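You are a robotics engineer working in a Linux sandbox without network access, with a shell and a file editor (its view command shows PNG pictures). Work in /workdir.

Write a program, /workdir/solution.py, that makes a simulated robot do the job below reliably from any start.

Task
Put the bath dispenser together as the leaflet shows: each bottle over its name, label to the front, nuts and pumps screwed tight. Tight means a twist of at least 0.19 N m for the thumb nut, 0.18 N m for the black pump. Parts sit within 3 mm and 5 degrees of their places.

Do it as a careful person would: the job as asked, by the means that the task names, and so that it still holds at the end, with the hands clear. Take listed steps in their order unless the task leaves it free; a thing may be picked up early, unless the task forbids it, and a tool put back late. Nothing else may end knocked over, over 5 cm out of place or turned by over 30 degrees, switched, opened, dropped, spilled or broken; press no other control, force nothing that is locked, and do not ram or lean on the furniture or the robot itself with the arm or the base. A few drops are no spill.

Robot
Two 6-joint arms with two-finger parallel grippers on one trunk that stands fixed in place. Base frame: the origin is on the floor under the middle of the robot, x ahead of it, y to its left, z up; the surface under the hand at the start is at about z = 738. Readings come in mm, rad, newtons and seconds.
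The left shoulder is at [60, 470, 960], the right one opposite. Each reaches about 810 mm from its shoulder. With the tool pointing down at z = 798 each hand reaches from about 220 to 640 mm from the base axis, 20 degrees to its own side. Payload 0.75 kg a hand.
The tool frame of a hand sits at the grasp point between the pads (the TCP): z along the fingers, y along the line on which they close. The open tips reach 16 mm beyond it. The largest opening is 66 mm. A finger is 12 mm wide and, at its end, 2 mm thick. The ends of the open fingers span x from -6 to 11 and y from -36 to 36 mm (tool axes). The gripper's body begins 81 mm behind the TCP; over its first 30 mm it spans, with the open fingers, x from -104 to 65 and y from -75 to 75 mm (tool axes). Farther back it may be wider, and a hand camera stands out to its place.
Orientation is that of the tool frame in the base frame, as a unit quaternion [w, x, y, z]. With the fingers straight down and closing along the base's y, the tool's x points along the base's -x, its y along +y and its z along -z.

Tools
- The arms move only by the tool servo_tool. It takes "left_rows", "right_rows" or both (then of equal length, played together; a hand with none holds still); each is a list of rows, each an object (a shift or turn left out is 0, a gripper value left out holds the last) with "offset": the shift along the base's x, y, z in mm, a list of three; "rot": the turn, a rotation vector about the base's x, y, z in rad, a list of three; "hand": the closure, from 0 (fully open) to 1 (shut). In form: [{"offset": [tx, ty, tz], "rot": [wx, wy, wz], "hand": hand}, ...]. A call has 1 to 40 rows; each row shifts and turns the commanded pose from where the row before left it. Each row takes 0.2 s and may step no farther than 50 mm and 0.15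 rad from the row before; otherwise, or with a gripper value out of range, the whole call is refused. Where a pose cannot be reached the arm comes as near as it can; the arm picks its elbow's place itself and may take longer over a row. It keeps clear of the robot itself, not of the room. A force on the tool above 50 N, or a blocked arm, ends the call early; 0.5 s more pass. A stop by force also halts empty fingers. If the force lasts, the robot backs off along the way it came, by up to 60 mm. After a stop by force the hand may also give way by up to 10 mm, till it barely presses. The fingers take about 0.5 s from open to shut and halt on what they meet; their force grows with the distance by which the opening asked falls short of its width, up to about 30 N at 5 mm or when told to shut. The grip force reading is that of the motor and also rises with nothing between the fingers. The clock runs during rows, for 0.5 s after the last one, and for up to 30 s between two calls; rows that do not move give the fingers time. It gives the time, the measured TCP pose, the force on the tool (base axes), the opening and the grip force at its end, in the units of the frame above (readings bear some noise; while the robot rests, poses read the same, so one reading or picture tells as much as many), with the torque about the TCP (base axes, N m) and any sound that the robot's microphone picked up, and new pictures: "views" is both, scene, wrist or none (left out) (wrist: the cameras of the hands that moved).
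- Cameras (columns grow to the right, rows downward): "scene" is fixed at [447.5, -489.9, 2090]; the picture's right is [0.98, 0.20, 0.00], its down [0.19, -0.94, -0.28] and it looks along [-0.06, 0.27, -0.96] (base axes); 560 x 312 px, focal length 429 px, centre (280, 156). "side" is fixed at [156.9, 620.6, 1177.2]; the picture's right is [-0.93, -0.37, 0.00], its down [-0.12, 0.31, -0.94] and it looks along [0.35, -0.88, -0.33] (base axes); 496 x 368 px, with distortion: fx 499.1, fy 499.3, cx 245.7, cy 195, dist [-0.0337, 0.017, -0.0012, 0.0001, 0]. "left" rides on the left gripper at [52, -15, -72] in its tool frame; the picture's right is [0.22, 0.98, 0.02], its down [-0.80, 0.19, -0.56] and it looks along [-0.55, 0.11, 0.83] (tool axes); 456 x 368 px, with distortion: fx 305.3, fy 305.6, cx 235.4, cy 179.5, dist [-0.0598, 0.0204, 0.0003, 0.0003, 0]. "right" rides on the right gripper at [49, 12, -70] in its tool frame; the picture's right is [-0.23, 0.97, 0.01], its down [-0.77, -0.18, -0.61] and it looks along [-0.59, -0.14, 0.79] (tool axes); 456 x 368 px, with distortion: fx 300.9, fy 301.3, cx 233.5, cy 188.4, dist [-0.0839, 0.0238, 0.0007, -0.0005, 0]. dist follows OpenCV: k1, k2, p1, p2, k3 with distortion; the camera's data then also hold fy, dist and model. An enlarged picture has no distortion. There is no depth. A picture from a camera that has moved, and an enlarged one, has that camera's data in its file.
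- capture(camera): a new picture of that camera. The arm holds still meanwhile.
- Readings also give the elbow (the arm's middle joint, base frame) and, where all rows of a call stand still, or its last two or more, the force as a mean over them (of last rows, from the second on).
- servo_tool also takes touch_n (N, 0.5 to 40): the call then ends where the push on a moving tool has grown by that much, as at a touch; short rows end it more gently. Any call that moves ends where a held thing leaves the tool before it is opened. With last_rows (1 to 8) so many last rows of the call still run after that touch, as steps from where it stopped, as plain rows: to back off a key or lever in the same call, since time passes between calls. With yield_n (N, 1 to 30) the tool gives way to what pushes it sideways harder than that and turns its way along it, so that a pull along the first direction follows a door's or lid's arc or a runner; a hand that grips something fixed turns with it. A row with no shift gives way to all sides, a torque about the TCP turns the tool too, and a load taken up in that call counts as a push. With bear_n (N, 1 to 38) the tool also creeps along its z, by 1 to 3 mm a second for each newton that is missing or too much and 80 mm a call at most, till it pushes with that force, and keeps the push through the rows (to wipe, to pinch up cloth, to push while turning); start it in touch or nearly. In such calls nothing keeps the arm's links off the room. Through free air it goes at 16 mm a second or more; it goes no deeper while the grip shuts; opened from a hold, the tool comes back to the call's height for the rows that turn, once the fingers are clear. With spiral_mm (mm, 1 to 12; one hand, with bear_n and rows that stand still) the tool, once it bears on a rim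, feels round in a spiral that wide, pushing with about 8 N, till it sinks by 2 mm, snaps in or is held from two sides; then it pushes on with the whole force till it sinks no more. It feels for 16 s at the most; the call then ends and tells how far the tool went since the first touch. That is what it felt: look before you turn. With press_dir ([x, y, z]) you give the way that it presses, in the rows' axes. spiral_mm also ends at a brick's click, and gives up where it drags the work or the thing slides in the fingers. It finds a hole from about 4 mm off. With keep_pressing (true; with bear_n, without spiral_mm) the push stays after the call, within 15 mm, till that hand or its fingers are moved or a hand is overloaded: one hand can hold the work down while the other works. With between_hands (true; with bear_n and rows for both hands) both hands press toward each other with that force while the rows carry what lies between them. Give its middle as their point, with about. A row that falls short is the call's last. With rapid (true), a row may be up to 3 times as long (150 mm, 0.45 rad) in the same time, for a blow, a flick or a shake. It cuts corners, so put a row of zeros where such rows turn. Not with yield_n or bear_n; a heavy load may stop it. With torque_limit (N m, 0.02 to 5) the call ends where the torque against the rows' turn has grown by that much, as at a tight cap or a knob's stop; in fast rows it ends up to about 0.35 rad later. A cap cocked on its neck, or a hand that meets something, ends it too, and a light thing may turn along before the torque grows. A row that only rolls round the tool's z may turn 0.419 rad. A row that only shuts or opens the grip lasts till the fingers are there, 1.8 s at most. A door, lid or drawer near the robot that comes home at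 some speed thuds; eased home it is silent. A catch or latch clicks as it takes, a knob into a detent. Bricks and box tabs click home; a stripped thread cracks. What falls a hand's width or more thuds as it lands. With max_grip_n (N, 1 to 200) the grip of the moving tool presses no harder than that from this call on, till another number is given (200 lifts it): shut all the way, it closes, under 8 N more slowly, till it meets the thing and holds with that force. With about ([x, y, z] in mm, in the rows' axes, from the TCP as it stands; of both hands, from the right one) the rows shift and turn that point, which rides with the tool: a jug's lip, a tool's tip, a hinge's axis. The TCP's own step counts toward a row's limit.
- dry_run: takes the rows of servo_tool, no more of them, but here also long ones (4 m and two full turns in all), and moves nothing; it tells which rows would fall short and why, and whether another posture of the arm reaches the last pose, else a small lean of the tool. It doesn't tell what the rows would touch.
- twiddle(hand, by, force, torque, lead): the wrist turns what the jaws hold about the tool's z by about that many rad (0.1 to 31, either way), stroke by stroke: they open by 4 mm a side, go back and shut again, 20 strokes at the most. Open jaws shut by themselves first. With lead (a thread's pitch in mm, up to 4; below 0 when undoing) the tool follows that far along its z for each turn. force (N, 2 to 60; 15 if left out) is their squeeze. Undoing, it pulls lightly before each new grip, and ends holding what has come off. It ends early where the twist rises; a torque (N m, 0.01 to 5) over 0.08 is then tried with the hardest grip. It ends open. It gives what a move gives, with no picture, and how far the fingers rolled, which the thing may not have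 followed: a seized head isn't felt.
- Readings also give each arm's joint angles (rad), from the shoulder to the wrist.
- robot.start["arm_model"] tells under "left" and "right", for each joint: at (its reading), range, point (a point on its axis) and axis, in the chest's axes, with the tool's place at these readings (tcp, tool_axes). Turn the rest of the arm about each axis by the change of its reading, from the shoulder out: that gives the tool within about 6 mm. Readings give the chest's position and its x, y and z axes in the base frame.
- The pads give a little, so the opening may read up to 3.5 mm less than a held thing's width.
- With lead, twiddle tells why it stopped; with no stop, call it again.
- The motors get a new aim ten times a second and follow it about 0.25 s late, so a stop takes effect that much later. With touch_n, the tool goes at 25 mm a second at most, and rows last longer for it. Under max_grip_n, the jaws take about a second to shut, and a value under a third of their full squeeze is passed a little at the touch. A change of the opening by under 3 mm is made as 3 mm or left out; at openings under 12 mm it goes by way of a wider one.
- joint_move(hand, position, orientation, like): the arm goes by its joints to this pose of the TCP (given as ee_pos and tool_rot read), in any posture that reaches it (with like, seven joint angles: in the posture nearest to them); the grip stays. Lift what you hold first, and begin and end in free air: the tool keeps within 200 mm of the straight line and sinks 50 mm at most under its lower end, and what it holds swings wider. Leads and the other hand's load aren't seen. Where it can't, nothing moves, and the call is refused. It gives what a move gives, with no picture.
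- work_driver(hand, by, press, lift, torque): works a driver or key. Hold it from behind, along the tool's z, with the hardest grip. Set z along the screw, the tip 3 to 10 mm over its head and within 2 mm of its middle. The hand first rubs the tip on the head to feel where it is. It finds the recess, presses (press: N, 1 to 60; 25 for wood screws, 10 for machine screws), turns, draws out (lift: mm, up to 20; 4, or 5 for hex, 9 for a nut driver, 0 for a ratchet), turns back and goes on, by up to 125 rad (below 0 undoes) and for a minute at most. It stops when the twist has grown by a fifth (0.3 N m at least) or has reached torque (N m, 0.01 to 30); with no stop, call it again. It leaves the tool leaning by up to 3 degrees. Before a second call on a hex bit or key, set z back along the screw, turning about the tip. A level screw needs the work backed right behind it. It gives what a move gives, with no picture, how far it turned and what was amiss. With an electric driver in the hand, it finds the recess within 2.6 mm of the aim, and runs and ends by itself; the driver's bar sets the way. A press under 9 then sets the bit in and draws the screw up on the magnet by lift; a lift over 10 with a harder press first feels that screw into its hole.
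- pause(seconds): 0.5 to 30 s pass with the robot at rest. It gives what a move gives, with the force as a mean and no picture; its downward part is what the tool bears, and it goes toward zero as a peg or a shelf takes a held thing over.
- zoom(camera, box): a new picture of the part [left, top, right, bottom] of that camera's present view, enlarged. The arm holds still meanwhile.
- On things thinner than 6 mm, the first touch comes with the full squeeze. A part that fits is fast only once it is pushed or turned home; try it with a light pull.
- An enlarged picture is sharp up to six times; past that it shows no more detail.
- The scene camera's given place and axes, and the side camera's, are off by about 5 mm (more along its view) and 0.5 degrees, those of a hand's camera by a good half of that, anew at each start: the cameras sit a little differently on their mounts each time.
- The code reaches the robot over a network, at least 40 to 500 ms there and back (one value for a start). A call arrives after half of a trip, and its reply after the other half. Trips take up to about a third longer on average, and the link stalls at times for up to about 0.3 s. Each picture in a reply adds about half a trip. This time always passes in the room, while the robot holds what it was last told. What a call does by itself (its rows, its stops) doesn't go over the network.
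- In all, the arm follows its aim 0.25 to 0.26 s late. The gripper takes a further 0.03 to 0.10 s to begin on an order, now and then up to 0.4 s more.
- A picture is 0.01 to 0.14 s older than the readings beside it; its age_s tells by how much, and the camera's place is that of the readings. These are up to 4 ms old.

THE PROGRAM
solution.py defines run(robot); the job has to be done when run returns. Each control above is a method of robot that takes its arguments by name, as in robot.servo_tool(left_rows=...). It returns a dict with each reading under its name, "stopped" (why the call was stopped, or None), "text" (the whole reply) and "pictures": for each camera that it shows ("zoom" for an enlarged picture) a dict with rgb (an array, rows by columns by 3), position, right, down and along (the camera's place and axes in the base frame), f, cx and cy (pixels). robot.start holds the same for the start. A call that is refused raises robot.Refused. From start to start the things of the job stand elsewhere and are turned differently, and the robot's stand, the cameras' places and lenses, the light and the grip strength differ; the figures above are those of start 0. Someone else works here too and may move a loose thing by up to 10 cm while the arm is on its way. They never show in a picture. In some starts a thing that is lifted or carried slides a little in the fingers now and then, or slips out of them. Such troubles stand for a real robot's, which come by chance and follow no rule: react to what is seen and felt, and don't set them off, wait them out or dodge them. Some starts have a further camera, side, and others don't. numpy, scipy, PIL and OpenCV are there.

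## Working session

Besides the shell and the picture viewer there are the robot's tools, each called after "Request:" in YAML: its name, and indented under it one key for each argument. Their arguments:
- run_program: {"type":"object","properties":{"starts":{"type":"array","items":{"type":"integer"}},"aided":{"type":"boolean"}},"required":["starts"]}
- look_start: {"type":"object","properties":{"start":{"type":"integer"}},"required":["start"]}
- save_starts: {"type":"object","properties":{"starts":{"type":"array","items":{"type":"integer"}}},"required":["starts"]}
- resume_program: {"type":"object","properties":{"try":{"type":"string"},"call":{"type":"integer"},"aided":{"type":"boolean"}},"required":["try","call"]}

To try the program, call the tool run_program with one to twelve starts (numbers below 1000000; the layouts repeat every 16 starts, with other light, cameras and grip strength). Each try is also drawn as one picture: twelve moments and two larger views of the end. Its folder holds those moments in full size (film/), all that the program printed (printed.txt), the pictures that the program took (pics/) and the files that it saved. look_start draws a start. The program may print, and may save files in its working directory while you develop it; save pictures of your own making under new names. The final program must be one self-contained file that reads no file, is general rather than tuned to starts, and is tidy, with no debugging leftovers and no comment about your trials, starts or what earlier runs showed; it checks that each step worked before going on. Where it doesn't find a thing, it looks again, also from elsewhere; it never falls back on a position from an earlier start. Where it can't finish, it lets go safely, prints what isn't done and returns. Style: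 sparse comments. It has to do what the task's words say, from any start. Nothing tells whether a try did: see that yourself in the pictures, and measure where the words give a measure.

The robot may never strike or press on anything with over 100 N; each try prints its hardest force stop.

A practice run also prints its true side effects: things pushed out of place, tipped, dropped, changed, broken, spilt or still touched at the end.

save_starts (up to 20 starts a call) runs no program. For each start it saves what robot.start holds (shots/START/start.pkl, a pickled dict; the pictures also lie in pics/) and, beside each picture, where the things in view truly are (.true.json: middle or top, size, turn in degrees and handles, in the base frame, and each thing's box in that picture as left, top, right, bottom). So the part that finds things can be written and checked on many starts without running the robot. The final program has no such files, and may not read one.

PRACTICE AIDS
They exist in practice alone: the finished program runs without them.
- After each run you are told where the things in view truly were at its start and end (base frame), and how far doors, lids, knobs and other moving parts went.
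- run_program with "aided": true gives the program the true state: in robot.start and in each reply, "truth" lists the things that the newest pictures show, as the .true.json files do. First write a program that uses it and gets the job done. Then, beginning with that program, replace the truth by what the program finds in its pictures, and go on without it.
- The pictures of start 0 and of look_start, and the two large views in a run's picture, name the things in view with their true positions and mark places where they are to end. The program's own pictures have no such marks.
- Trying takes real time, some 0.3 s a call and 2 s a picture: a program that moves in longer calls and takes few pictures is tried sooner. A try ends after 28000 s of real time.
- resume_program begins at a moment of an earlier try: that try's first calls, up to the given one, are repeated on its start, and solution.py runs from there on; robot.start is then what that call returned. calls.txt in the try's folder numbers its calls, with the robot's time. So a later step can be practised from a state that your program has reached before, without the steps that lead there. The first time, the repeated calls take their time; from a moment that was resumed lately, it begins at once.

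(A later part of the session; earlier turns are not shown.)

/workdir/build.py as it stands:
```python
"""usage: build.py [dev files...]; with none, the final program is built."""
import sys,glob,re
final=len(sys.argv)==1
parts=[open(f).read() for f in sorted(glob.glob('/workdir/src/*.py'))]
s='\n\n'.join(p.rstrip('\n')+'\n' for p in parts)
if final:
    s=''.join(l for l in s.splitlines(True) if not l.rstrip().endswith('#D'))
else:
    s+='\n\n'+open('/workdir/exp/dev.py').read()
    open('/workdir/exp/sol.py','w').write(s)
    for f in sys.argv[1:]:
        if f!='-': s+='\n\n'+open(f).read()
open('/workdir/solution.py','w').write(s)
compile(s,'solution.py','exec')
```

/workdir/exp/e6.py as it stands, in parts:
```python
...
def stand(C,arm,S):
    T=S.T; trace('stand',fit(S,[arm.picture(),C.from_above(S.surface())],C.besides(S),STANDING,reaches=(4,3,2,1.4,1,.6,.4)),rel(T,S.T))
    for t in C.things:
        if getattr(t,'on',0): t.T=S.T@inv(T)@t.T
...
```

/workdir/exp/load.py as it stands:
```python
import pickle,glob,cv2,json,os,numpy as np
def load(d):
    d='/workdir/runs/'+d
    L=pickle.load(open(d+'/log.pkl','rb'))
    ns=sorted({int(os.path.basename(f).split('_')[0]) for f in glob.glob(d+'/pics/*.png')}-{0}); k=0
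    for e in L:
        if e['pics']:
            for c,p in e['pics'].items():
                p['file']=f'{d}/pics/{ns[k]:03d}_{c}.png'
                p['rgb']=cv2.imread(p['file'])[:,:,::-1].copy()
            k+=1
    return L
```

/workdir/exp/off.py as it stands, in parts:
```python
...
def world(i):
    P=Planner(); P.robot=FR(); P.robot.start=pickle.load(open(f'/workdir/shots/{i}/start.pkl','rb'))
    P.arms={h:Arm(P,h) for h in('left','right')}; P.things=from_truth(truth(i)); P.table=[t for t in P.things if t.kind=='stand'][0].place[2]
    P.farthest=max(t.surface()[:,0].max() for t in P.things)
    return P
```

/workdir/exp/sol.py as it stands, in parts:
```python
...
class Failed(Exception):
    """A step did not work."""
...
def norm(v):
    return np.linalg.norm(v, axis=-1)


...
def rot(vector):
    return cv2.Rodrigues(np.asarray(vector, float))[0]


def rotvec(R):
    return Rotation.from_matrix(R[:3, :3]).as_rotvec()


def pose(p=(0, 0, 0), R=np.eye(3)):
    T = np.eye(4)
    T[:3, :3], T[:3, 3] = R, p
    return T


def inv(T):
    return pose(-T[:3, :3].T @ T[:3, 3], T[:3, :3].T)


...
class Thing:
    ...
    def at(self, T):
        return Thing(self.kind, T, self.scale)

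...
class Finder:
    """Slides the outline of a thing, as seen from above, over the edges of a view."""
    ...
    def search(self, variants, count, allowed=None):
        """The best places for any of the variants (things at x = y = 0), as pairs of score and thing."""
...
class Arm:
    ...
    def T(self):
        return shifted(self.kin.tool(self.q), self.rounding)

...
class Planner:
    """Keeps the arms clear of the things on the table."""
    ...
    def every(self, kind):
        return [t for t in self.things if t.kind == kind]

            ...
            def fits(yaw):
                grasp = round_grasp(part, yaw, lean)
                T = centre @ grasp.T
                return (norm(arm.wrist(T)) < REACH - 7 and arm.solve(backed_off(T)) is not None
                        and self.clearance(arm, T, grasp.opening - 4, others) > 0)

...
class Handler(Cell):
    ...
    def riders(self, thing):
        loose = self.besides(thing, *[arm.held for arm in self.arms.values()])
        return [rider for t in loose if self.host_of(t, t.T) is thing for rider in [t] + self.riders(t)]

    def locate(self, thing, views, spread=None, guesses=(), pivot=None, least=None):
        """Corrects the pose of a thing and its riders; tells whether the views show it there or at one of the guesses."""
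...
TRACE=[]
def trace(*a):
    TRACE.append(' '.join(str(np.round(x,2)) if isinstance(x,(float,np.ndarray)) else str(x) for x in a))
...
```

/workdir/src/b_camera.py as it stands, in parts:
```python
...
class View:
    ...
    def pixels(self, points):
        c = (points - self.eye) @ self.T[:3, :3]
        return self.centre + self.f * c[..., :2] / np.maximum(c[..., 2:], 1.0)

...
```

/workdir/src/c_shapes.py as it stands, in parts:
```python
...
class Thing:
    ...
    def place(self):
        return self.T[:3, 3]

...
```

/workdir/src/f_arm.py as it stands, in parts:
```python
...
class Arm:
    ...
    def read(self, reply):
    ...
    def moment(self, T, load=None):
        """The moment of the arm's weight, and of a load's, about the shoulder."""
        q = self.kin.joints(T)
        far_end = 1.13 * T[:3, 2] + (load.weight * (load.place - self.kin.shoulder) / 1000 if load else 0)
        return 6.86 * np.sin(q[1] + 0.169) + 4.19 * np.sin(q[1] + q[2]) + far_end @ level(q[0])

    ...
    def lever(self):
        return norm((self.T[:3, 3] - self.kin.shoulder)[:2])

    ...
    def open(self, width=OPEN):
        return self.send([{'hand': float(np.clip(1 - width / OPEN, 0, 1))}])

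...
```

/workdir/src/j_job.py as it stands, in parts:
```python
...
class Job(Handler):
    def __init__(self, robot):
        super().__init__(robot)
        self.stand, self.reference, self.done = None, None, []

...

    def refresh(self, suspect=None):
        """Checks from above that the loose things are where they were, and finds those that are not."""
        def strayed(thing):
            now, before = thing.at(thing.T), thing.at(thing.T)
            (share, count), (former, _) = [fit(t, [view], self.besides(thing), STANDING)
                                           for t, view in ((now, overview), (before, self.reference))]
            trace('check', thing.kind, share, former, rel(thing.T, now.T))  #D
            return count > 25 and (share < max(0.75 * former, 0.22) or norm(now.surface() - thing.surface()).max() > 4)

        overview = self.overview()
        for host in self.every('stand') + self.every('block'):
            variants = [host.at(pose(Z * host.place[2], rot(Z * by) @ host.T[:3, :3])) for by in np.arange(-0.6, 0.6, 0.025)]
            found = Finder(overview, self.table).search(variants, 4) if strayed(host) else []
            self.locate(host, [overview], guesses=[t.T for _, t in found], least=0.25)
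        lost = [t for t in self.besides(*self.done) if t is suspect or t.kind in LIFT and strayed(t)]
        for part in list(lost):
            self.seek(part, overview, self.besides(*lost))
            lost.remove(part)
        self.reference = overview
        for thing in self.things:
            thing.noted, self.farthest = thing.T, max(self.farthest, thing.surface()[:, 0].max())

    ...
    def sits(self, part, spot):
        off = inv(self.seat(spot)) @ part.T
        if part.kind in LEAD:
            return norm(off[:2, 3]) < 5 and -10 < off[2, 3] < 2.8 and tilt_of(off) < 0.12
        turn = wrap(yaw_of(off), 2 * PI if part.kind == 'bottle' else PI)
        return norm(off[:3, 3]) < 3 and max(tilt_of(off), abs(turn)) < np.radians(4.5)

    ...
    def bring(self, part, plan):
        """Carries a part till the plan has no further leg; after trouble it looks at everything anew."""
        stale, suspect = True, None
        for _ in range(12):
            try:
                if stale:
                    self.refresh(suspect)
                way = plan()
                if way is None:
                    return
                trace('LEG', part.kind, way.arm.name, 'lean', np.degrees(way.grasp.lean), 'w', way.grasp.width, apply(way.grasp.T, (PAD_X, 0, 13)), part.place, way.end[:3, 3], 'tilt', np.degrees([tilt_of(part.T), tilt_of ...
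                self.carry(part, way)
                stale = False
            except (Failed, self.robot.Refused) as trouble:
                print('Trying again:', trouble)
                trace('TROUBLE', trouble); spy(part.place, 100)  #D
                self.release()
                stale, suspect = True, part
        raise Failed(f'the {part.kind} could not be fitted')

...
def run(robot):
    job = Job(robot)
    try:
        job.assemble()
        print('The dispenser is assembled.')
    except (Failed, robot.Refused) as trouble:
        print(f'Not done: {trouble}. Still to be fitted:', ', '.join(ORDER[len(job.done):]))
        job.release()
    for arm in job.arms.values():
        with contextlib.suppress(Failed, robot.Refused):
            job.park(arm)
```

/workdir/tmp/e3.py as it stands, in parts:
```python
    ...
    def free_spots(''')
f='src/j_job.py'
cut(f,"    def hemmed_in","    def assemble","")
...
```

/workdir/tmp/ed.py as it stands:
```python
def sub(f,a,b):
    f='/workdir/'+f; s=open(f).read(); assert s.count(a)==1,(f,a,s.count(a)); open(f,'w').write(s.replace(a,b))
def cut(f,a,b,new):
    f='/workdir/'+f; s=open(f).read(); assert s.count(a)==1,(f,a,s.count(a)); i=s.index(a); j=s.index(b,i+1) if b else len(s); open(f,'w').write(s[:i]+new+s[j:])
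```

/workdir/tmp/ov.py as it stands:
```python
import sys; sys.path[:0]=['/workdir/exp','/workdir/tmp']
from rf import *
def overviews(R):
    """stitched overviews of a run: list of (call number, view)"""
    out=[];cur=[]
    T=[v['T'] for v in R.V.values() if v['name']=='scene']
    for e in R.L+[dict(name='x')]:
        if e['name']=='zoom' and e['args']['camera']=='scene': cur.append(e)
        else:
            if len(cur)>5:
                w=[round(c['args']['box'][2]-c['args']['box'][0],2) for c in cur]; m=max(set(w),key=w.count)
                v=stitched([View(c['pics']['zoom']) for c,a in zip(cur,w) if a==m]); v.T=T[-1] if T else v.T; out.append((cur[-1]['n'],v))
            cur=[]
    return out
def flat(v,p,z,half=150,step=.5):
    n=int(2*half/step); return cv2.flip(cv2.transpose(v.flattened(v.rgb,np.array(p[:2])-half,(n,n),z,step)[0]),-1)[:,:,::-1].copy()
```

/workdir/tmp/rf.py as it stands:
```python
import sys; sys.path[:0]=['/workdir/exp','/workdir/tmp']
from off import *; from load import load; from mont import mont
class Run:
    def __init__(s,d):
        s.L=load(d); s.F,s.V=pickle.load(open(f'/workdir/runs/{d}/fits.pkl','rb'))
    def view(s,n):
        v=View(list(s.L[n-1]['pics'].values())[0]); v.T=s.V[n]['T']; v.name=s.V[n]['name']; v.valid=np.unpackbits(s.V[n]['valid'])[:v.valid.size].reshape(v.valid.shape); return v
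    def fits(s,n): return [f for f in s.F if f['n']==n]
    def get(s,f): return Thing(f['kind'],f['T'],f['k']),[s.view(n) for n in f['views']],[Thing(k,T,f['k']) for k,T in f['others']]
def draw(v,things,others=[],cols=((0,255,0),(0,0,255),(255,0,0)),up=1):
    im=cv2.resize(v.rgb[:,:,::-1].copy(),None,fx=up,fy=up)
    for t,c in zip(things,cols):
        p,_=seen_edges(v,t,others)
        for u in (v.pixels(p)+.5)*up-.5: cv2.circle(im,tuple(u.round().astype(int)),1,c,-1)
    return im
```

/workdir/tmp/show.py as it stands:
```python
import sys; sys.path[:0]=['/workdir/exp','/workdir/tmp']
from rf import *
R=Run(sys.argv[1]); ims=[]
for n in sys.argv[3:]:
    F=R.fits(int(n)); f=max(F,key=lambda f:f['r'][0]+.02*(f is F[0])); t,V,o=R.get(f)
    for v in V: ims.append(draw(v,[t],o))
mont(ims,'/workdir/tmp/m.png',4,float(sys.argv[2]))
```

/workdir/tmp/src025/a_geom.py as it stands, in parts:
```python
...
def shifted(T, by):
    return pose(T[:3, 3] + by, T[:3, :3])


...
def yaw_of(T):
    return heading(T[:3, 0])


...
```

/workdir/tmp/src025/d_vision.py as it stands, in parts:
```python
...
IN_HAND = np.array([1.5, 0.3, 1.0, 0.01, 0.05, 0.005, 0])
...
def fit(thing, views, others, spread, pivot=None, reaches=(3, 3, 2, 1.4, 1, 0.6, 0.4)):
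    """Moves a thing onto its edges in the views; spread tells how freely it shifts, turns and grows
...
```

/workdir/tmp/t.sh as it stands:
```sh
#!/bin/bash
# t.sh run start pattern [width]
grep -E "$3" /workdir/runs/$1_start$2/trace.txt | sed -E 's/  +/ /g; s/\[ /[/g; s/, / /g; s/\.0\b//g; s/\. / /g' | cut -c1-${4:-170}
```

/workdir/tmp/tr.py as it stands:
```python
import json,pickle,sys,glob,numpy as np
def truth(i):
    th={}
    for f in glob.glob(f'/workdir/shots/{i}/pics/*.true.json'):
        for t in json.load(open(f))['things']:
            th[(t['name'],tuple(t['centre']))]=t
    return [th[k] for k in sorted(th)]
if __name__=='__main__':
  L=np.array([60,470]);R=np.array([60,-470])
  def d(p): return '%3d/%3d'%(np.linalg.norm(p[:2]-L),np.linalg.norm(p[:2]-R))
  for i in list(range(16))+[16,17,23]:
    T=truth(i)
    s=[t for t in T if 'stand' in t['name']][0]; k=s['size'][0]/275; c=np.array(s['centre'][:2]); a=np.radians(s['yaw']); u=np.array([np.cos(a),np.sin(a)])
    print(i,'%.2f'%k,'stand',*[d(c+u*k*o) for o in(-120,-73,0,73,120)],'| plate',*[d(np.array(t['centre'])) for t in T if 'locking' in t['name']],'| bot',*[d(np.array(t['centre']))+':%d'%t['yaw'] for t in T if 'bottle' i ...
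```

```bash
cd /workdir && python3 build.py - && tmp/t.sh 025 45 "check stand|locate stand" 110 | awk '$1>985' | head -12; tmp/t.sh 025 38 "check stand|locate stand" 110 | awk '$1>1060' | head -12; cat > tmp/rs.py <<'E'
import sys; sys.path[:0]=['/workdir/exp','/workdir/tmp']
from ov import *
out=[]
for d,lo in ('025_start45',1000),('025_start38',1104):
    R=Run(d); n,v=[(n,v) for n,v in overviews(R) if n>lo][0]
    f=[f for f in R.F if f['n']<n][-1]
    things=[Thing(k,T,f['k']) for k,T in f['others']]+[Thing(f['kind'],f['T'],f['k'])]
    tr={t['name']+str(np.round(t['centre'],-1)):t for e in R.L[n-12:n] for t in e['r'].get('truth',[])}
    st=[t for t in things if t.kind=='stand'][0]
    print(d,n,st.place.round(1),np.degrees(yaw_of(st.T)).round(1),[(t['name'],t['centre'],t['yaw']) for t in tr.values() if 'stand' in t['name']][:1])
    out.append((v,things)); 
pickle.dump(out,open('/workdir/tmp/rs.pkl','wb'))
ims=[]
for v,things in out:
    st=[t for t in things if t.kind=='stand'][0]
    im=draw(v,[st],[t for t in things if t is not st]); u=v.pixels(st.place).astype(int); ims.append(im[max(u[1]-300,0):,max(u[0]-250,0):][:600,:500])
cv2.imwrite('/workdir/tmp/m.png',np.hstack([cv2.copyMakeBorder(i,0,600-i.shape[0],0,0,0) for i in ims]))
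E
python3 tmp/rs.py
```

```text
999 1861 locate stand 0.24 LOST
1011 1868 check stand 0.19 0.57 [2.4 -0.9 -0 -0 0 1.4]
1011 1868 locate stand 0.18 LOST
1030 1945 check stand 0.2 0.19 [2.6 -0.8 -0 -0 0 1.3]
1030 1945 locate stand 0.18 LOST
1051 2005 check stand 0.19 0.2 [2.5 -0.9 -0 -0 0 1.3]
1051 2005 locate stand 0.18 LOST
1072 2064 check stand 0.19 0.19 [2.6 -0.9 -0 -0 0 1.3]
1072 2064 locate stand 0.18 LOST
1093 2124 check stand 0.18 0.19 [2.5 -0.9 -0 -0 0 1.3]
1093 2124 locate stand 0.18 LOST
1114 2184 check stand 0.2 0.18 [2.3 -0.9 -0 -0 0 1.4]
1104 2190 locate stand 0.24 LOST
1120 2203 check stand 0.16 0.59 [-0 0.3 0 0 -0 -0.6]
1120 2203 locate stand 0.32 [169.5 205.9 -0.5 0 -0.1 -26.5]
1177 2436 check stand 0.35 0.37 [0 0 -0 0 -0 -0.]
1177 2436 locate stand 0.35 [0 0 -0 0 -0 -0.]
1215 2584 check stand 0.36 0.35 [0.1 0 -0 0 -0 0 ]
1215 2584 locate stand 0.36 [0.1 0 -0 0 -0 0 ]
1254 2744 check stand 0.35 0.36 [-0.1 -0 0 -0 -0 0 ]
1254 2744 locate stand 0.35 [-0.1 -0 0 -0 -0 0 ]
1318 2930 check stand 0.35 0.35 [0 -0 -0 -0 -0 0.]
1318 2930 locate stand 0.35 [0 -0 -0 -0 -0 0.]
1374 3171 check stand 0.36 0.35 [0 0 -0 -0 -0 -0.]
025_start45 1011 [460.9 -54.6 745.9] -87.5 [('slate dispenser stand', [453.0, -39.0, 816.0], -87.0)]
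025_start38 1120 [492.2  13.4 743.5] -72.1 []
```

View /workdir/tmp/m.png

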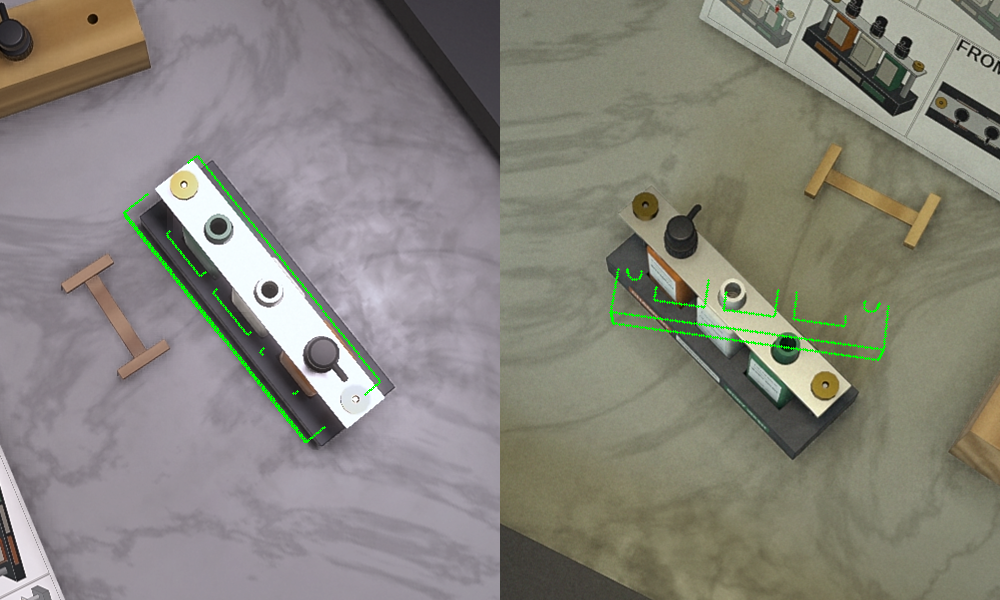

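```bash
cd /workdir && cat > tmp/e2.py <<'E'
import sys; sys.path[:0]=['/workdir/tmp']
from ed import *
f='src/j_job.py'
sub(f,'''    def refresh(self, suspect=None):''','''    def track(self, host, overview):
        """Finds the stand or the block after a push, by its own outline or by that of the plate on it."""
        finder, guesses = Finder(overview, self.table), []
        for mark in [host] + [t for t in self.riders(host) if t.kind == 'plate']:
            variants = [mark.at(pose(Z * mark.place[2], rot(Z * by) @ mark.T[:3, :3])) for by in np.arange(-1, 1, 0.025)]
            found = finder.search(variants, 12, lambda t: norm(t.place - mark.place) < 130)
            guesses += [t.T @ inv(mark.T) @ host.T for _, t in found]
        if not self.locate(host, [overview], guesses=guesses, least=0.25) and host is self.stand:
            raise Failed('the stand cannot be found')

    def refresh(self, suspect=None):''')
cut(f,"            variants = [host.at(pose(Z * host.place[2]","        lost = [",'''            if strayed(host):
                self.track(host, overview)
''')
sub(f,"return norm(off[:2, 3]) < 5 and -10","return norm(off[:2, 3]) < dict(nut=10, pump=30)[part.kind] and -10")
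sub(f,"            except (Failed, self.robot.Refused) as trouble:\n                print('Trying","            except (Failed, self.robot.Refused, ValueError, cv2.error) as trouble:\n                print('Trying")
sub(f,"trace('TROUBLE', trouble); spy","trace('TROUBLE', trouble if isinstance(trouble, Failed) else traceback.format_exc()); spy")
sub(f,"    except (Failed, robot.Refused) as trouble:\n        print(f'Not done","    except Exception as trouble:\n        trace(traceback.format_exc())  #D\n        print(f'Not done")
E
python3 tmp/e2.py; python3 build.py -; cat > tmp/rs2.py <<'E'
import sys; sys.path[:0]=['/workdir/exp','/workdir/tmp']
from ov import *
import sol
for v,things in pickle.load(open('/workdir/tmp/rs.pkl','rb')):
    j=Job.__new__(Job); Planner.__init__(j); j.things=things; j.stand=j.every('stand')[0]; j.table=j.stand.place[2]
    sol.TRACE.clear(); t0=time.time(); j.track(j.stand,v); print(j.stand.place.round(1),np.degrees(yaw_of(j.stand.T)).round(1),round(time.time()-t0,1)); print([str(l).split()[2] for l in sol.TRACE])
E
python3 tmp/rs2.py 2>&1 | tail; grep -h "check stand" runs/02[345]_*/trace.txt | awk '{print $6}' | sort -n | head -30 | tr '\n' ' '
```

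```text
[452.  -42.4 745.9] -87.7 2.3
['0.2', '0.19', '0.13', '0.21', '0.2', '0.22', '0.22', '0.16', '0.17', '0.14', '0.14', '0.21', '0.26', '0.55', '0.47', '0.48', '0.44', '0.47', '0.48', '0.47', '0.4', '0.35', '0.13', '0.2', '0.11', '0.51']
[450.5  17.2 743.5] -110.7 2.4
['0.16', '0.6', '0.43', '0.47', '0.17', '0.42', '0.21', '0.44', '0.25', '0.25', '0.19', '0.2', '0.46', '0.52', '0.46', '0.44', '0.44', '0.49', '0.41', '0.12', '0.12', '0.39', '0.13', '0.14', '0.26', '0.55']
0.11 0.15 0.15 0.18 0.19 0.19 0.19 0.2 0.2 0.35 0.35 0.35 0.35 0.35 0.36 0.36 0.36 0.37 0.43 0.51 0.53 0.53 0.54 0.54 0.55 0.55 0.55 0.55 0.56 0.56 
```

```bash
cd /workdir && for s in 36 38 43 45 47 49 51 53 55; do echo -n "$s: "; grep WEIGHT runs/025_start$s/trace.txt | awk '{printf "%s/%s/%.0f  ", $4,$5,$6}'; echo; done; tmp/t.sh 025 36 "LEG|TROUBLE|WEIGHT|LOW|HAUL|!!" 150 | head -24
```

```text
36: 7.79/7.05/31  13.96/8.0/14  9.11/8.0/26  15.23/8.0/11  11.23/8.0/22  13.45/8.0/17  9.45/8.0/30  7.68/8.0/29  6.77/8.0/27  13.71/8.0/13  9.7/8.0/26  13.66/8.0/12  6.5/8.0/35  13.77/8.0/17  10.28/8.0/27  13.89/8.0/16  8.01/8.0/32  12.74/8.0/11  
38: 4.5/4.5/32  2.92/4.5/33  4.53/4.53/30  3.35/4.53/31  3.32/4.53/32  
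43: 3.34/4.89/36  2.83/4.89/37  2.99/4.89/34  3.33/4.89/34  3.76/4.89/36  2.89/4.89/34  
45: 4.01/5.4/36  4.59/5.4/32  4.02/5.4/32  5.12/5.4/32  5.7/5.7/36  4.46/5.7/33  
47: 2.66/3.99/31  2.74/3.99/32  3.0/3.99/33  2.56/3.99/33  
49: 5.53/5.53/30  6.49/6.49/27  4.91/6.49/32  5.75/6.49/33  8.09/8.0/28  14.12/8.0/15  7.81/8.0/29  
51: 2.67/4.65/34  3.6/4.65/33  2.95/4.65/32  4.18/4.65/31  4.25/4.65/32  
53: 2.06/4.31/36  2.1/4.31/36  1.1/4.31/37  1.39/4.31/35  2.0/4.31/36  1.85/4.31/37  
55: 5.13/5.13/32  4.08/5.13/30  4.36/5.13/35  2.99/5.13/34  4.33/5.13/34  3.42/5.13/32  
109 122 LEG bottle left lean 15 w 51.04 [0 0 88.03] [512.69 313.5 745.49] [499.35 36.87 760.39] tilt [0 0.] margin 8
120 159 WEIGHT 7.79 7.05 30.67
122 159 LOW None
155 206 LEG bottle left lean 10 w 51.04 [0 0 87.62] [567.59 248.61 745.48] [308.8 -42.65 744.2 ] tilt [0 0.] margin 8
167 228 WEIGHT 13.96 8 13.94
168 230 WEIGHT 9.11 8 25.59
170 230 LOW 32
171 233 !! stopped in row 4 (left hand): the force on the tool passed its limit at 50 N (the readings are from after the stop); the commanded pose is 
172 235 !! stopped in row 8 (left hand): the force on the tool passed its limit at 50 N (the readings are from after the stop); the commanded pose is 
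173 238 !! stopped in row 9 (left hand): the force on the tool passed its limit at 50 N (the readings are from after the stop); the commanded pose is 
174 241 !! stopped in row 15 (left hand): the force on the tool passed its limit at 50 N (the readings are from after the stop); the commanded pose is
174 241 TROUBLE in carry the arm was stopped on its way
174 241 LOW 6
185 253 TROUBLE the arm was stopped on its way
216 324 LEG bottle left lean 15 w 51.04 [0 0 88.03] [570.73 242.56 745.82] [308.8 -42.65 744.2 ] tilt [0 0.] margin 8
227 339 WEIGHT 15.23 8 11.13
228 341 WEIGHT 11.23 8 21.56
230 341 LOW 32
231 344 !! stopped in row 4 (left hand): the force on the tool passed its limit at 50 N (the readings are from after the stop); the commanded pose is 
232 346 !! stopped in row 8 (left hand): the force on the tool passed its limit at 50 N (the readings are from after the stop); the commanded pose is 
233 349 !! stopped in row 10 (left hand): the force on the tool passed its limit at 50 N (the readings are from after the stop); the commanded pose is
234 353 !! stopped in row 18 (left hand): the force on the tool passed its limit at 50 N (the readings are from after the stop); the commanded pose is
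234 353 TROUBLE in carry the arm was stopped on its way
234 353 LOW 6
```

```bash
cd /workdir && cat > tmp/w2.py <<'E'
import sys; sys.path[:0]=['/workdir/exp','/workdir/tmp']
from off import *
for s in 36,49:
    d=f'/workdir/runs/025_start{s}'; L=pickle.load(open(d+'/log.pkl','rb')); j=world(s if s<48 else s-16); j=j[0] if isinstance(j,tuple) else j
    last=0
    for l in open(d+'/trace.txt'):
        w=l.split()
        if len(w)>2 and w[2]=='WEIGHT':
            n=int(w[0]); e=L[n-1]; arm=j.arms['left' if 'left_rows' in e['args'] else 'right']; arm.read(e['r'])
            b=Thing('bottle',shifted(arm.T@pose(Z*13),-Z*88)); b.weight=7
            if n>last+1: print(s,n,arm.name,'weigh',w[3],'rise',w[5],'lever %.0f'%arm.lever(),'moment7 %.2f'%arm.moment(arm.T,b),'q1 %.2f'%arm.q[1])
            last=n
E
python3 tmp/w2.py
```

```text
36 120 left weigh 7.79 rise 30.67 lever 474 moment7 11.04 q1 0.43
36 167 left weigh 13.96 rise 13.94 lever 549 moment7 13.30 q1 0.72
36 227 left weigh 15.23 rise 11.13 lever 553 moment7 13.24 q1 0.70
36 281 left weigh 13.45 rise 17.35 lever 531 moment7 13.21 q1 0.76
36 332 left weigh 7.68 rise 28.75 lever 518 moment7 12.75 q1 0.68
36 358 right weigh 6.77 rise 26.88 lever 487 moment7 11.09 q1 0.41
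36 405 left weigh 13.71 rise 12.61 lever 546 moment7 13.27 q1 0.73
36 457 left weigh 13.66 rise 11.91 lever 542 moment7 13.08 q1 0.69
36 486 right weigh 13.77 rise 17.48 lever 524 moment7 13.12 q1 0.76
36 542 right weigh 13.89 rise 16.26 lever 524 moment7 13.16 q1 0.77
36 639 right weigh 12.74 rise 10.57 lever 697 moment7 16.12 q1 1.08
49 122 left weigh 5.53 rise 29.94 lever 597 moment7 13.18 q1 0.61
49 150 right weigh 6.49 rise 27.12 lever 523 moment7 12.02 q1 0.50
49 193 left weigh 4.91 rise 31.59 lever 524 moment7 12.81 q1 0.68
49 219 right weigh 5.75 rise 32.78 lever 511 moment7 12.60 q1 0.66
49 267 left weigh 8.09 rise 28.32 lever 469 moment7 11.32 q1 0.50
49 293 right weigh 14.12 rise 15.12 lever 530 moment7 13.13 q1 0.75
```

```bash
cd /workdir && tmp/t.sh 025 43 "LEG|TROUBLE|SCREWED" 140 | tail -32; echo; tmp/t.sh 025 55 "TROUBLE" 140;  tmp/t.sh 025 53 "TROUBLE" 140
```

```text
227 276 LEG bottle left lean 0 w 49.31 [0 0 83.87] [497.26 382.78 733.26] [332.73 -11.33 732.01] tilt [0 0.] margin 8
252 310 LEG bottle right lean 0 w 49.31 [0 0 83.87] [332.42 -11.6 732.09] [505.04 -117.4 747.61] tilt [0 0.] margin 8
268 338 TROUBLE in carry the bottle slid through the fingers
272 344 TROUBLE something is under the hand
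304 425 LEG bottle right lean 0 w 49.31 [0 0 83.87] [333.6 -1.47 733.59] [505.03 -117.41 747.63] tilt [0 0.] margin 8
355 481 LEG plate right lean 5 w 55.23 [-109.48 -0.43 -1.46] [630.23 -81.98 744.65] [349.89 0.25 733.25] tilt [0 0.] margin 8
380 518 LEG plate right lean 20 w 43.4 [0 0 5.19] [352.06 9.04 733.21] [516.26 -47.19 852.35] tilt [0 0.] margin 8
396 536 TROUBLE in carry the plate slipped out of the fingers
396 536 TROUBLE the plate slipped out of the fingers
418 596 LEG plate right lean 20 w 43.4 [0 0 5.19] [378.35 -39.47 731.77] [516.25 -47.19 852.35] tilt [1 0.] margin 8
470 671 LEG nut right lean 15 w 24.66 [0 0 8.22] [395.29 -229.84 733.25] [365.03 -0 733.25] tilt [0 0.] margin 8
484 697 TROUBLE in carry the nut slipped out of the fingers
484 697 TROUBLE the nut slipped out of the fingers
505 724 LEG nut right lean 135 w 24.66 [0.18 -0.5 10.39] [427.89 -184.45 748.66] [358.17 -3.96 745.74] tilt [180 90.] margin 8
515 770 TROUBLE something is under the hand
536 798 LEG nut right lean 135 w 24.66 [-0.05 0.53 10.39] [428.03 -184.15 748.65] [358.16 -3.96 745.72] tilt [180 90.] margin 8
565 868 LEG nut left lean -45 w 24.66 [0.09 0.52 9.33] [360.42 -1.6 746.5 ] [290.03 75 733.25] tilt [92 0.] margin 8
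599 919 LEG nut left lean 15 w 24.66 [0 0 8.22] [288.46 72.13 733.29] [535.47 72.17 862.79] tilt [0 0.] margin 8
889 1340 SCREWED nut 3.5 5.62 [-120.89 3.61 125.96]
900 1345 LEG nut right lean 30 w 24.66 [0 0 8.21] [490.43 -232.48 733.25] [496.23 -167.21 862.72] tilt [0 0.] margin 8
1036 1613 SCREWED nut 3 5.57 [121.84 1.65 126.14]
1047 1618 LEG pump right lean 40 w 31.56 [0 0 9.] [341.64 -306.14 837.19] [530.58 21.96 868.62] tilt [0 0.] margin 8
1266 2046 SCREWED pump 3 2.25 [-72.11 2.61 132.63]
1277 2051 LEG pump right lean 25 w 31.56 [0 0 9.24] [411.16 -332.24 837.31] [520.51 -48.36 868.62] tilt [0 0.] margin 8
1307 2092 TROUBLE in carry the pump cannot be set down as it is held
1457 2220 TROUBLE the pump does not go in
1482 2272 LEG pump right lean -55 w 31.56 [0.92 1.1 7.87] [562.44 -198.93 751.56] [520.53 -48.37 868.63] tilt [98 0.] margin 8
1577 2490 TROUBLE something is under the hand
1662 2679 TROUBLE the fingers missed the pump
1723 2797 SCREWED pump 3 0.01 [0.26 -0.13 132.73]
1734 2802 LEG pump right lean 10 w 31.56 [0 0 9.14] [480.07 -358.66 836.93] [499.48 -116.02 868.5 ] tilt [0 0.] margin 8
1851 3046 SCREWED pump 3 2.25 [72.47 -0.96 132.45]

1282 2342 TROUBLE something is under the hand
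873 1370 TROUBLE the fingers missed the pump
```

```bash
cd /workdir && r(){ tmp/t.sh $1 $2 "." ${5:-120} | awk -v a=$3 -v b=$4 '$1>=a && $1<=b' | grep -v " fit "; }; r 025 43 262 272; echo; r 025 43 508 515; echo; r 025 43 1570 1577; echo; r 025 55 1274 1282; cat > tmp/r.sh <<'E'
#!/bin/bash
# r.sh run start lo hi [width]
/workdir/tmp/t.sh $1 $2 "." ${5:-120} | awk -v a=$3 -v b=$4 '$1>=a && $1<=b' | grep -v " fit "
E
chmod +x tmp/r.sh
```

```text
262 329 settle 2.1 2
263 330 settle 0.9 -0.1
264 332 gripped bottle 47.4 49.31 [0.5 -0.2 -0.2 0.1 0.1 -0.5]
265 334 WEIGHT 3.76 4.89 35.93
267 334 locate bottle 0.61 [-0.6 -0.5 0.7 0 0.3 -0 ]
267 334 label 3 0.66 0.75
267 334 LOW 18
268 338 !! stopped in row 10 (right hand): the held thing left the tool; the commanded pose is now the measured one | 
268 338 TROUBLE in carry the bottle slid through the fingers
268 338 LOW 4
271 340 locate bottle 0.38 [-18.3 -0 1.6 0 13 0 ]
271 340 label 3 1 0.8
271 340 settle 9.8 -31.1
272 344 settle 11.1 -29.1
272 344 TROUBLE something is under the hand

509 763 locate nut 0.7 [0.3 -0.2 0.6 1.6 0.4 -1 ]
512 764 locate nut 0.7 [0.3 1.1 0.4 9.8 -2.6 5 ]
512 764 settle 7.9 -13.2
513 767 settle 6.9 -13
514 768 !! stopped in row 5 (right hand): the arm was blocked (hand on something outside); the commanded pose is now the
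515 770 settle 8 -13.4
515 770 TROUBLE something is under the hand

1570 2480 stroke pump right 120 of 120 0.15 False tw 0.09 w 30.6 [-6.2 -7.9 2.7] [0.72 0.24 -0.9 ] z 136.95
1575 2486 locate pump 0.79 [0.2 0.5 -0.4 -0 0 -1.3]
1576 2488 settle 5.9 -28.9
1577 2490 settle 8.3 -28.7
1577 2490 TROUBLE something is under the hand

1275 2331 stroke pump right 90 of 90 0.15 False tw 0.16 w 30 [-10.5 -14.4 -0.5] [1.07 -0.22 -0.72] z 135.96
1280 2338 locate pump 0.91 [0.7 0.5 -0.1 -0 0 -13 ]
1281 2340 settle 5.2 -26.2
1282 2342 settle 6.7 -25.4
1282 2342 TROUBLE something is under the hand
```

```bash
cd /workdir && cat tmp/p.py tmp/qq.py; sed -n '1570,1579p' runs/025_start43/calls.txt | cut -c1-100; python3 tmp/p.py 025_start43 3 0.7 1572 1575 1578
```

```text
# p.py run cols scale call numbers... -> tmp/m.png
import sys; sys.path[:0]=['/workdir/exp','/workdir/tmp']
from load import *; from mont import mont
L=load(sys.argv[1]); ims=[]
for n in sys.argv[4:]:
    for p in L[int(n)-1]['pics'].values():
        im=p['rgb'][:,:,::-1].copy(); cv2.putText(im,n,(2,14),0,.5,(0,255,255),1); ims.append(im)
mont(ims,'/workdir/tmp/m.png',int(sys.argv[2]),float(sys.argv[3]))
import sys; sys.path[:0]=['/workdir/exp','/workdir/tmp']
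from sol import *
d,h,lo,hi=sys.argv[1:5]; L=pickle.load(open(f'/workdir/runs/{d}/log.pkl','rb')); sd=1 if h=='right' else -1
for e in L[int(lo)-1:int(hi)]:
    if e['name']!='servo_tool' or h+'_rows' not in e['args']: continue
    r=e['r']; q=np.array(r[h+'_joint angles'])[[0,1,3,4,5,6]]*[sd,1,1,sd,1,sd]; F=np.array(r[h+'_contact_force'])
    J=np.array([(chain(q+x*1e-4)[2]-chain(q)[2])/1e-4 for x in np.eye(6)[:3]])/1000
    rows=e['args'][h+'_rows']; off=np.sum([x.get('offset',[0,0,0]) for x in rows],0)
    print(e['n'],len(rows),off.round(0),np.round(r[h+'_ee_pos']),q,'W%.0f'%norm(chain(q)[2]),'F',F.round(0),'tau',(-J@F).round(1),'w',r[h+'_grip_width'],(r['stopped'] or '')[8:18])
1570 2480.2 s servo_tool
1571 2481.2 s servo_tool
1572 2481.3 s zoom
1573 2483.1 s servo_tool
1574 2486.3 s servo_tool
1575 2486.4 s zoom
1576 2487.8 s servo_tool
1577 2489.6 s servo_tool
1578 2489.6 s zoom
1579 2490.6 s servo_tool
```

View /workdir/tmp/m.png

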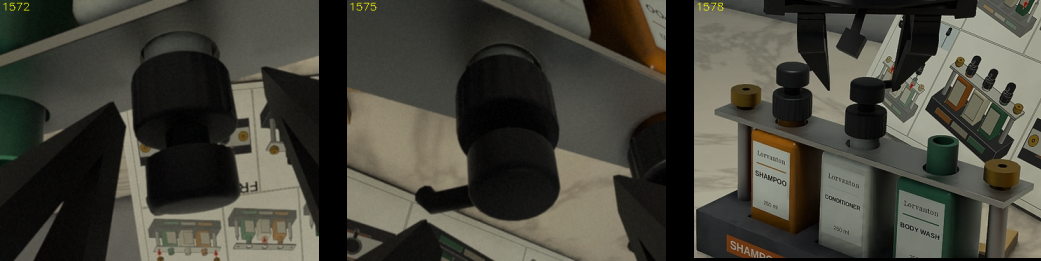

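```bash
cd /workdir && tmp/r.sh 025 43 1286 1335 | grep -v "settle\|lower"; echo; tmp/r.sh 025 43 1640 1662; echo; tmp/r.sh 025 53 850 873
```

```text
1287 2064 gripped pump 30 31.56 [0.6 -0 1.1 0.1 -0.1 -0.4]
1290 2068 locate pump 0.5 [0.7 -0.8 0.5 -3.6 -4.9 -0.2]
1290 2068 LOW None
1294 2084 locate pump 0.48 [-0 -0 0.1 -0.5 -0.7 -0 ]
1296 2084 locate stand 0.65 [-0.1 -0 -0 -0 -0 -0 ]
1302 2091 PECK pump 99.1 [0 0.] False [0.5 -1.7 -0.2 -0.5 -0.4 -0.6]
1305 2092 locate pump 0.54 [0.3 -0.2 0.2 -1.3 -1.4 -0.1]
1307 2092 locate stand 0.65 [-0 -0 0 -0 0 0.]
1307 2092 TROUBLE in carry the pump cannot be set down as it is held
1307 2092 LOW None
1311 2108 locate pump 0.49 [-0.4 0 -0.4 1.8 2.4 0.1]
1313 2108 locate block 0.66 [0.1 0.1 -0.1 -0 0 0.1]
1319 2115 PECK pump 88.5 [0 0.] False [-0 0.1 -0.6 -0.2 -0.1 0.2]
1322 2116 locate pump 0.41 [0.6 -0.5 0.1 -3.3 -4.6 -0.2]
1324 2116 locate block 0.66 [-0 0 -0.1 -0 0 0 ]
1329 2123 PECK pump 88.5 [0 0.] False [-2 0.3 -2.1 -0.1 0.2 0.1]
1332 2124 locate pump 0.55 [-0.4 0.6 -0.4 2.4 3.4 0.2]
1334 2124 locate block 0.68 [-0 0.1 -0.1 -0 0 0 ]

1642 2656 stroke pump right 105 of 110 0.15 False tw 1.01 w 30.3 [-11.2 -15.4 -0.2] [-3.74 3.06 0.71] z 133.89
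1647 2665 locate pump 0.77 [-2.7 -1.4 0.1 -0 0 0.7]
1649 2665 locate stand 0.39 [-1.2 -2.5 0 0 0 -3.2]
1650 2667 settle 5 -5.3
1651 2668 settle 2.1 1.1
1652 2669 settle 3.1 -0.4
1653 2670 settle 5 6.8
1654 2671 settle 5.2 -13.8
1655 2673 settle 1.8 6.9
1656 2674 settle 1 -2.2
1659 2676 locate pump 0.73 [-0 -0.2 -0.1 -0 -0 3.9]
1659 2676 settle 1.2 -2.8
1660 2677 settle 1.3 -0.8
1661 2678 settle 0.6 0.6
1662 2679 TROUBLE the fingers missed the pump

850 1337 stroke pump right 23 of 25 0.26 False tw 0.33 w 29 [-9.2 -10.3 -0.5] [0.59 -0.52 -0.3 ] z 132.15
855 1341 locate pump 0.77 [0.1 0.1 -0.2 -0 0 0.6]
856 1343 settle 1.7 -4.7
857 1344 settle 1.2 2.8
858 1345 settle 0.6 -1.1
860 1354 !! stopped in row 23 (right hand): the torque grew by the amount asked; the commanded pose is now the measured 
860 1354 stroke pump right 10 of 25 0.26 True tw 0.03 w 28.5 [6.4 7.2 1.5] [1.04 -0.11 -0.45] z 131.76
865 1362 locate pump 0.71 [-0 -0.4 0.3 -0 -0 6.4]
866 1364 settle 1.6 -5.9
867 1365 settle 0.5 2.6
868 1366 settle 0.6 -1.2
871 1368 locate pump 0.75 [0.1 0.3 -0 -0 0 -4 ]
871 1368 settle 1.1 -3
872 1369 settle 0.2 -0.6
873 1370 TROUBLE the fingers missed the pump
```

```bash
cd /workdir && python3 tmp/qq.py 025_start53 right 868 873 | awk '{print $1,$(NF-1),$NF}' | tr '\n' ';'; python3 tmp/qq.py 025_start43 right 1656 1662 | awk '{print $1,$(NF-1),$NF}' | tr '\n' ';'; echo; cat tmp/tt.py | head -12; python3 tmp/tt.py 025_start43 pump 1286 1306 | head -12; python3 tmp/show.py 025_start43 0.75 1290 1294 1305
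```

```text
868 w 46.7;869 w 34.5;870 w 46.5;872 w 46.5;873 w 34.3;1656 w 47.4;1657 w 38.1;1658 w 48.3;1660 w 48.3;1661 w 48.3;1662 w 37.5;
import sys,pickle
d,word,lo,hi=sys.argv[1:5]; L=pickle.load(open(f'/workdir/runs/{d}/log.pkl','rb')); last=None
for e in L[int(lo)-1:int(hi)]:
    t=[(t['centre'],t['yaw'],t['tilt']) for t in e['r'].get('truth',[]) if word in t['name']]
    if t and t!=last: print(e['n'],str(t).replace('.0','').replace(',',''),end='; '); last=t
print()
1286 [([542 21 841] 73 0) ([411 -338 815] -20 0) ([481 -364 815] -16 0) ([414 -331 786] -110 0)]; 1287 [([542 21 841] 73 0) ([411 -338 815] -21 0) ([481 -364 815] -16 0) ([414 -331 786] -110 0)]; 1288 [([542 21 841] 73 0) ([410 -338 922] -21 1) ([481 -364 815] -16 0) ([414 -331 786] -110 0)]; 1291 [([542 21 841] 73 0) ([504 -161 971] 109 2) ([481 -364 815] -16 0) ([414 -331 786] -110 0)]; 1292 [([542 21 841] 73 0) ([518 -41 957] 177 3) ([481 -364 815] -16 0) ([414 -331 786] -110 0)]; 1297 [([542 21 841] 73 0) ([522 -41 948] 177 4) ([481 -364 815] -16 0) ([414 -331 786] -110 0)]; 1298 [([542 21 841] 73 0) ([518 -44 947] 177 5) ([481 -364 815] -16 0) ([414 -331 786] -110 0)]; 1299 [([542 21 841] 73 0) ([521 -42 950] 176 4) ([481 -364 815] -16 0) ([414 -331 786] -110 0)]; 1300 [([542 21 841] 73 0) ([521 -42 943] 176 4) ([481 -364 815] -16 0) ([414 -331 786] -110 0)]; 1302 [([542 21 841] 73 0) ([522 -41 943] 176 4) ([481 -364 815] -16 0) ([414 -331 786] -110 0)]; 1303 [([542 21 841] 73 0) ([519 -43 956] 176 4) ([481 -364 815] -16 0) ([414 -331 786] -110 0)]; 
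```

View /workdir/tmp/m.png

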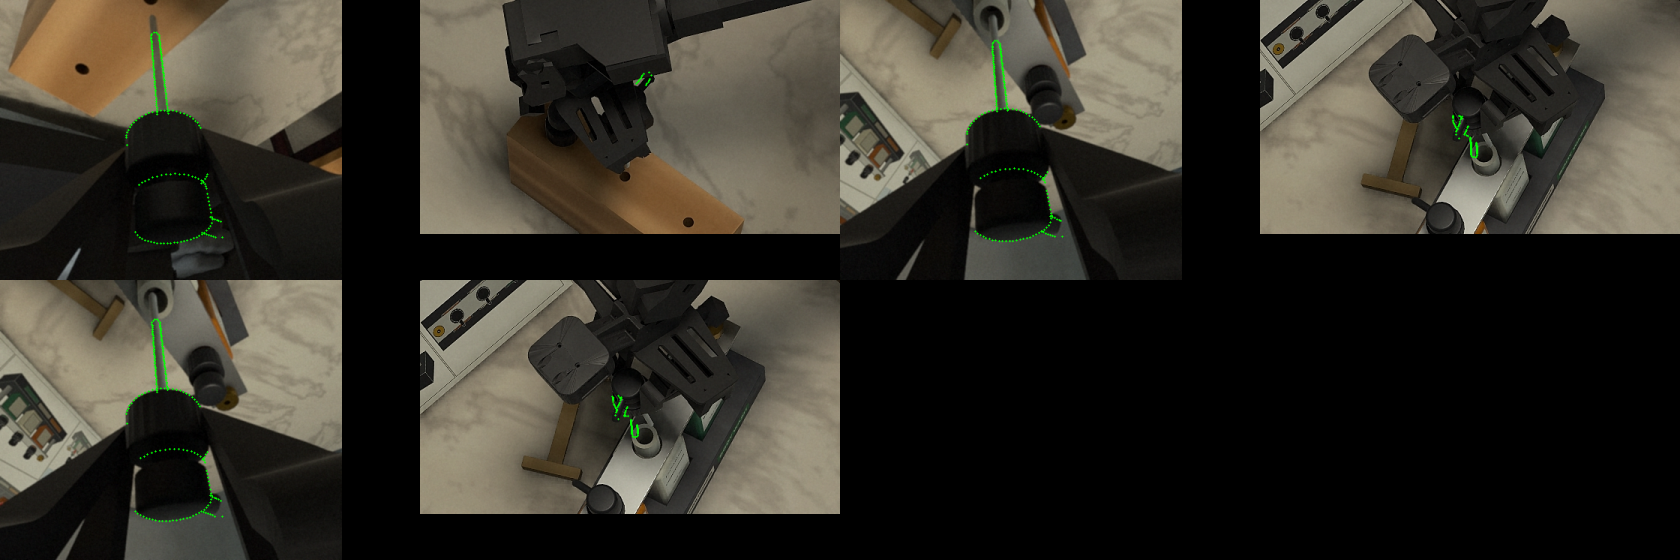

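```bash
cd /workdir && grep "^1290 " runs/025_start43/trace.txt | sed -E 's/  +/ /g' | cut -d' ' -f5- | head -9; cat > tmp/ih.py <<'E'
import sys,glob; sys.path[:0]=['/workdir/exp','/workdir/tmp']
from sol import *
import itertools
for d in sorted(glob.glob('/workdir/runs/02[345]_start*')):
    try: F,V=pickle.load(open(d+'/fits.pkl','rb'))
    except Exception: continue
    out=[]
    for n,g in itertools.groupby([f for f in F if f['kind']==sys.argv[1] and f['spread'][1]==0.3],key=lambda f:f['n']):
        g=list(g); b=max(g,key=lambda f:f['r'][0]+.065*(f is g[0]))
        out.append((n,g[0]['r'][0],b['r'][0],np.degrees(norm(rotvec(inv(g[0]['T0'])@b['T'])))))
    if out: print(d[-11:],len(out),'median %.2f min %.2f'%(np.median([o[1] for o in out]),min(o[1] for o in out)),' '.join('%d:%.2f>%.2f/%.0f'%o for o in out if o[3]>3)[:150])
E
python3 tmp/ih.py pump
```

```text
0.44 236 [-0.3 -0.1 0.6 -0.1 -0.2 -0. ]
0.39 240 [ 1.1 -0.7 -1. -0.1 -0.7 0.1]
0.39 228 [-1.6 1. -8.3 -0.6 -0.8 0. ]
0.39 234 [ 0.6 -0.3 -11.6 0.7 1.3 -0. ]
0.34 236 [ -0.9 0.5 -17.4 -0.3 -0.2 -0. ]
0.32 226 [ -0.9 0.7 -24.2 -0.2 -0.1 -0. ]
0.4 223 [ 0. 0.2 -29.6 0. 0.2 -0. ]
0.44 236 [-0.2 -0.1 0.6 -0.2 -0.3 -0. ]
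0.45 235 [-0.3 -0.1 0.5 -0. -0.1 -0. ]
023_start34 13 median 0.76 min 0.70 
023_start39 14 median 0.72 min 0.55 
023_start42 10 median 0.80 min 0.67 
023_start43 11 median 0.68 min 0.41 1193:0.69>0.69/3 1371:0.74>0.74/6 1388:0.41>0.67/26
023_start45 9 median 0.71 min 0.60 
023_start46 16 median 0.75 min 0.52 1463:0.76>0.76/5 1473:0.72>0.72/5
023_start47 31 median 0.75 min 0.42 675:0.78>0.78/4
025_start38 5 median 0.68 min 0.59 
025_start43 27 median 0.49 min 0.37 1290:0.44>0.54/6 1311:0.49>0.49/3 1322:0.39>0.46/6 1332:0.55>0.55/4 1366:0.37>0.49/7 1375:0.47>0.47/3 1399:0.53>0.53/4 1419:0.37>0.47/8 1509:0.62>0.62
025_start45 6 median 0.55 min 0.35 1263:0.50>0.66/9
025_start47 9 median 0.75 min 0.64 731:0.78>0.78/3
025_start51 9 median 0.74 min 0.63 
025_start53 12 median 0.72 min 0.62 1145:0.75>0.75/6
025_start55 9 median 0.75 min 0.71 
```

```bash
cd /workdir && cat > tmp/ih2.py <<'E'
import sys; sys.path[:0]=['/workdir/exp','/workdir/tmp']
from rf import *
ims=[]
for d,ns in ('025_start43',(1290,1322,1366)),('025_start45',(1263,)):
  R=Run(d)
  for n in ns:
    f=R.fits(n)[0]; ts=[]; print(d,n,end=' ')
    for sp,re in (IN_HAND,(3,3,2,1.4,1,.6,.4)),(np.array([1.5,.3,1,.04,.05,.04,0]),(3,3,2,1.4,1,.6,.4)),(np.array([1.5,1,1,.04,.05,.04,0]),(6,5,4,3,2,1.4,1,.6,.4)):
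        t,vs,o=R.get(f); t.T=f['T0']; r=fit(t,vs,o,sp,f['pivot'],re); ts.append(t); print('| %.2f'%r[0],np.degrees(rotvec(inv(f['pivot'])@t.T@inv(f['T0'])@f['pivot'])).round(1),end=' ')
    print()
    if n in(1290,1263): im=draw(vs[0],[ts[0],ts[2]],o,up=2); ims.append(cv2.convertScaleAbs(im[:,200:700],alpha=1.8))
cv2.imwrite('/workdir/tmp/m.png',np.hstack(ims))
E
python3 tmp/ih2.py
```

```text
025_start43 1290 | 0.44 [ 0.  -0.3  0. ] | 0.46 [ 0.3 -0.5  2.1] | 0.52 [ 0.8 -0.5  2. ] 
025_start43 1322 | 0.39 [-0.4  1.7  0. ] | 0.44 [-0.3  4.2  2.2] | 0.48 [-0.2  4.5  2.5] 
025_start43 1366 | 0.37 [-0.3  2.5  0.1] | 0.47 [0.5 3.8 2.9] | 0.47 [0.5 3.8 2.9] 
025_start45 1263 | 0.50 [-0.  4.  0.] | 0.51 [ 0.3  3.1 -0.3] | 0.50 [ 0.4  4.2 -0.4] 
```

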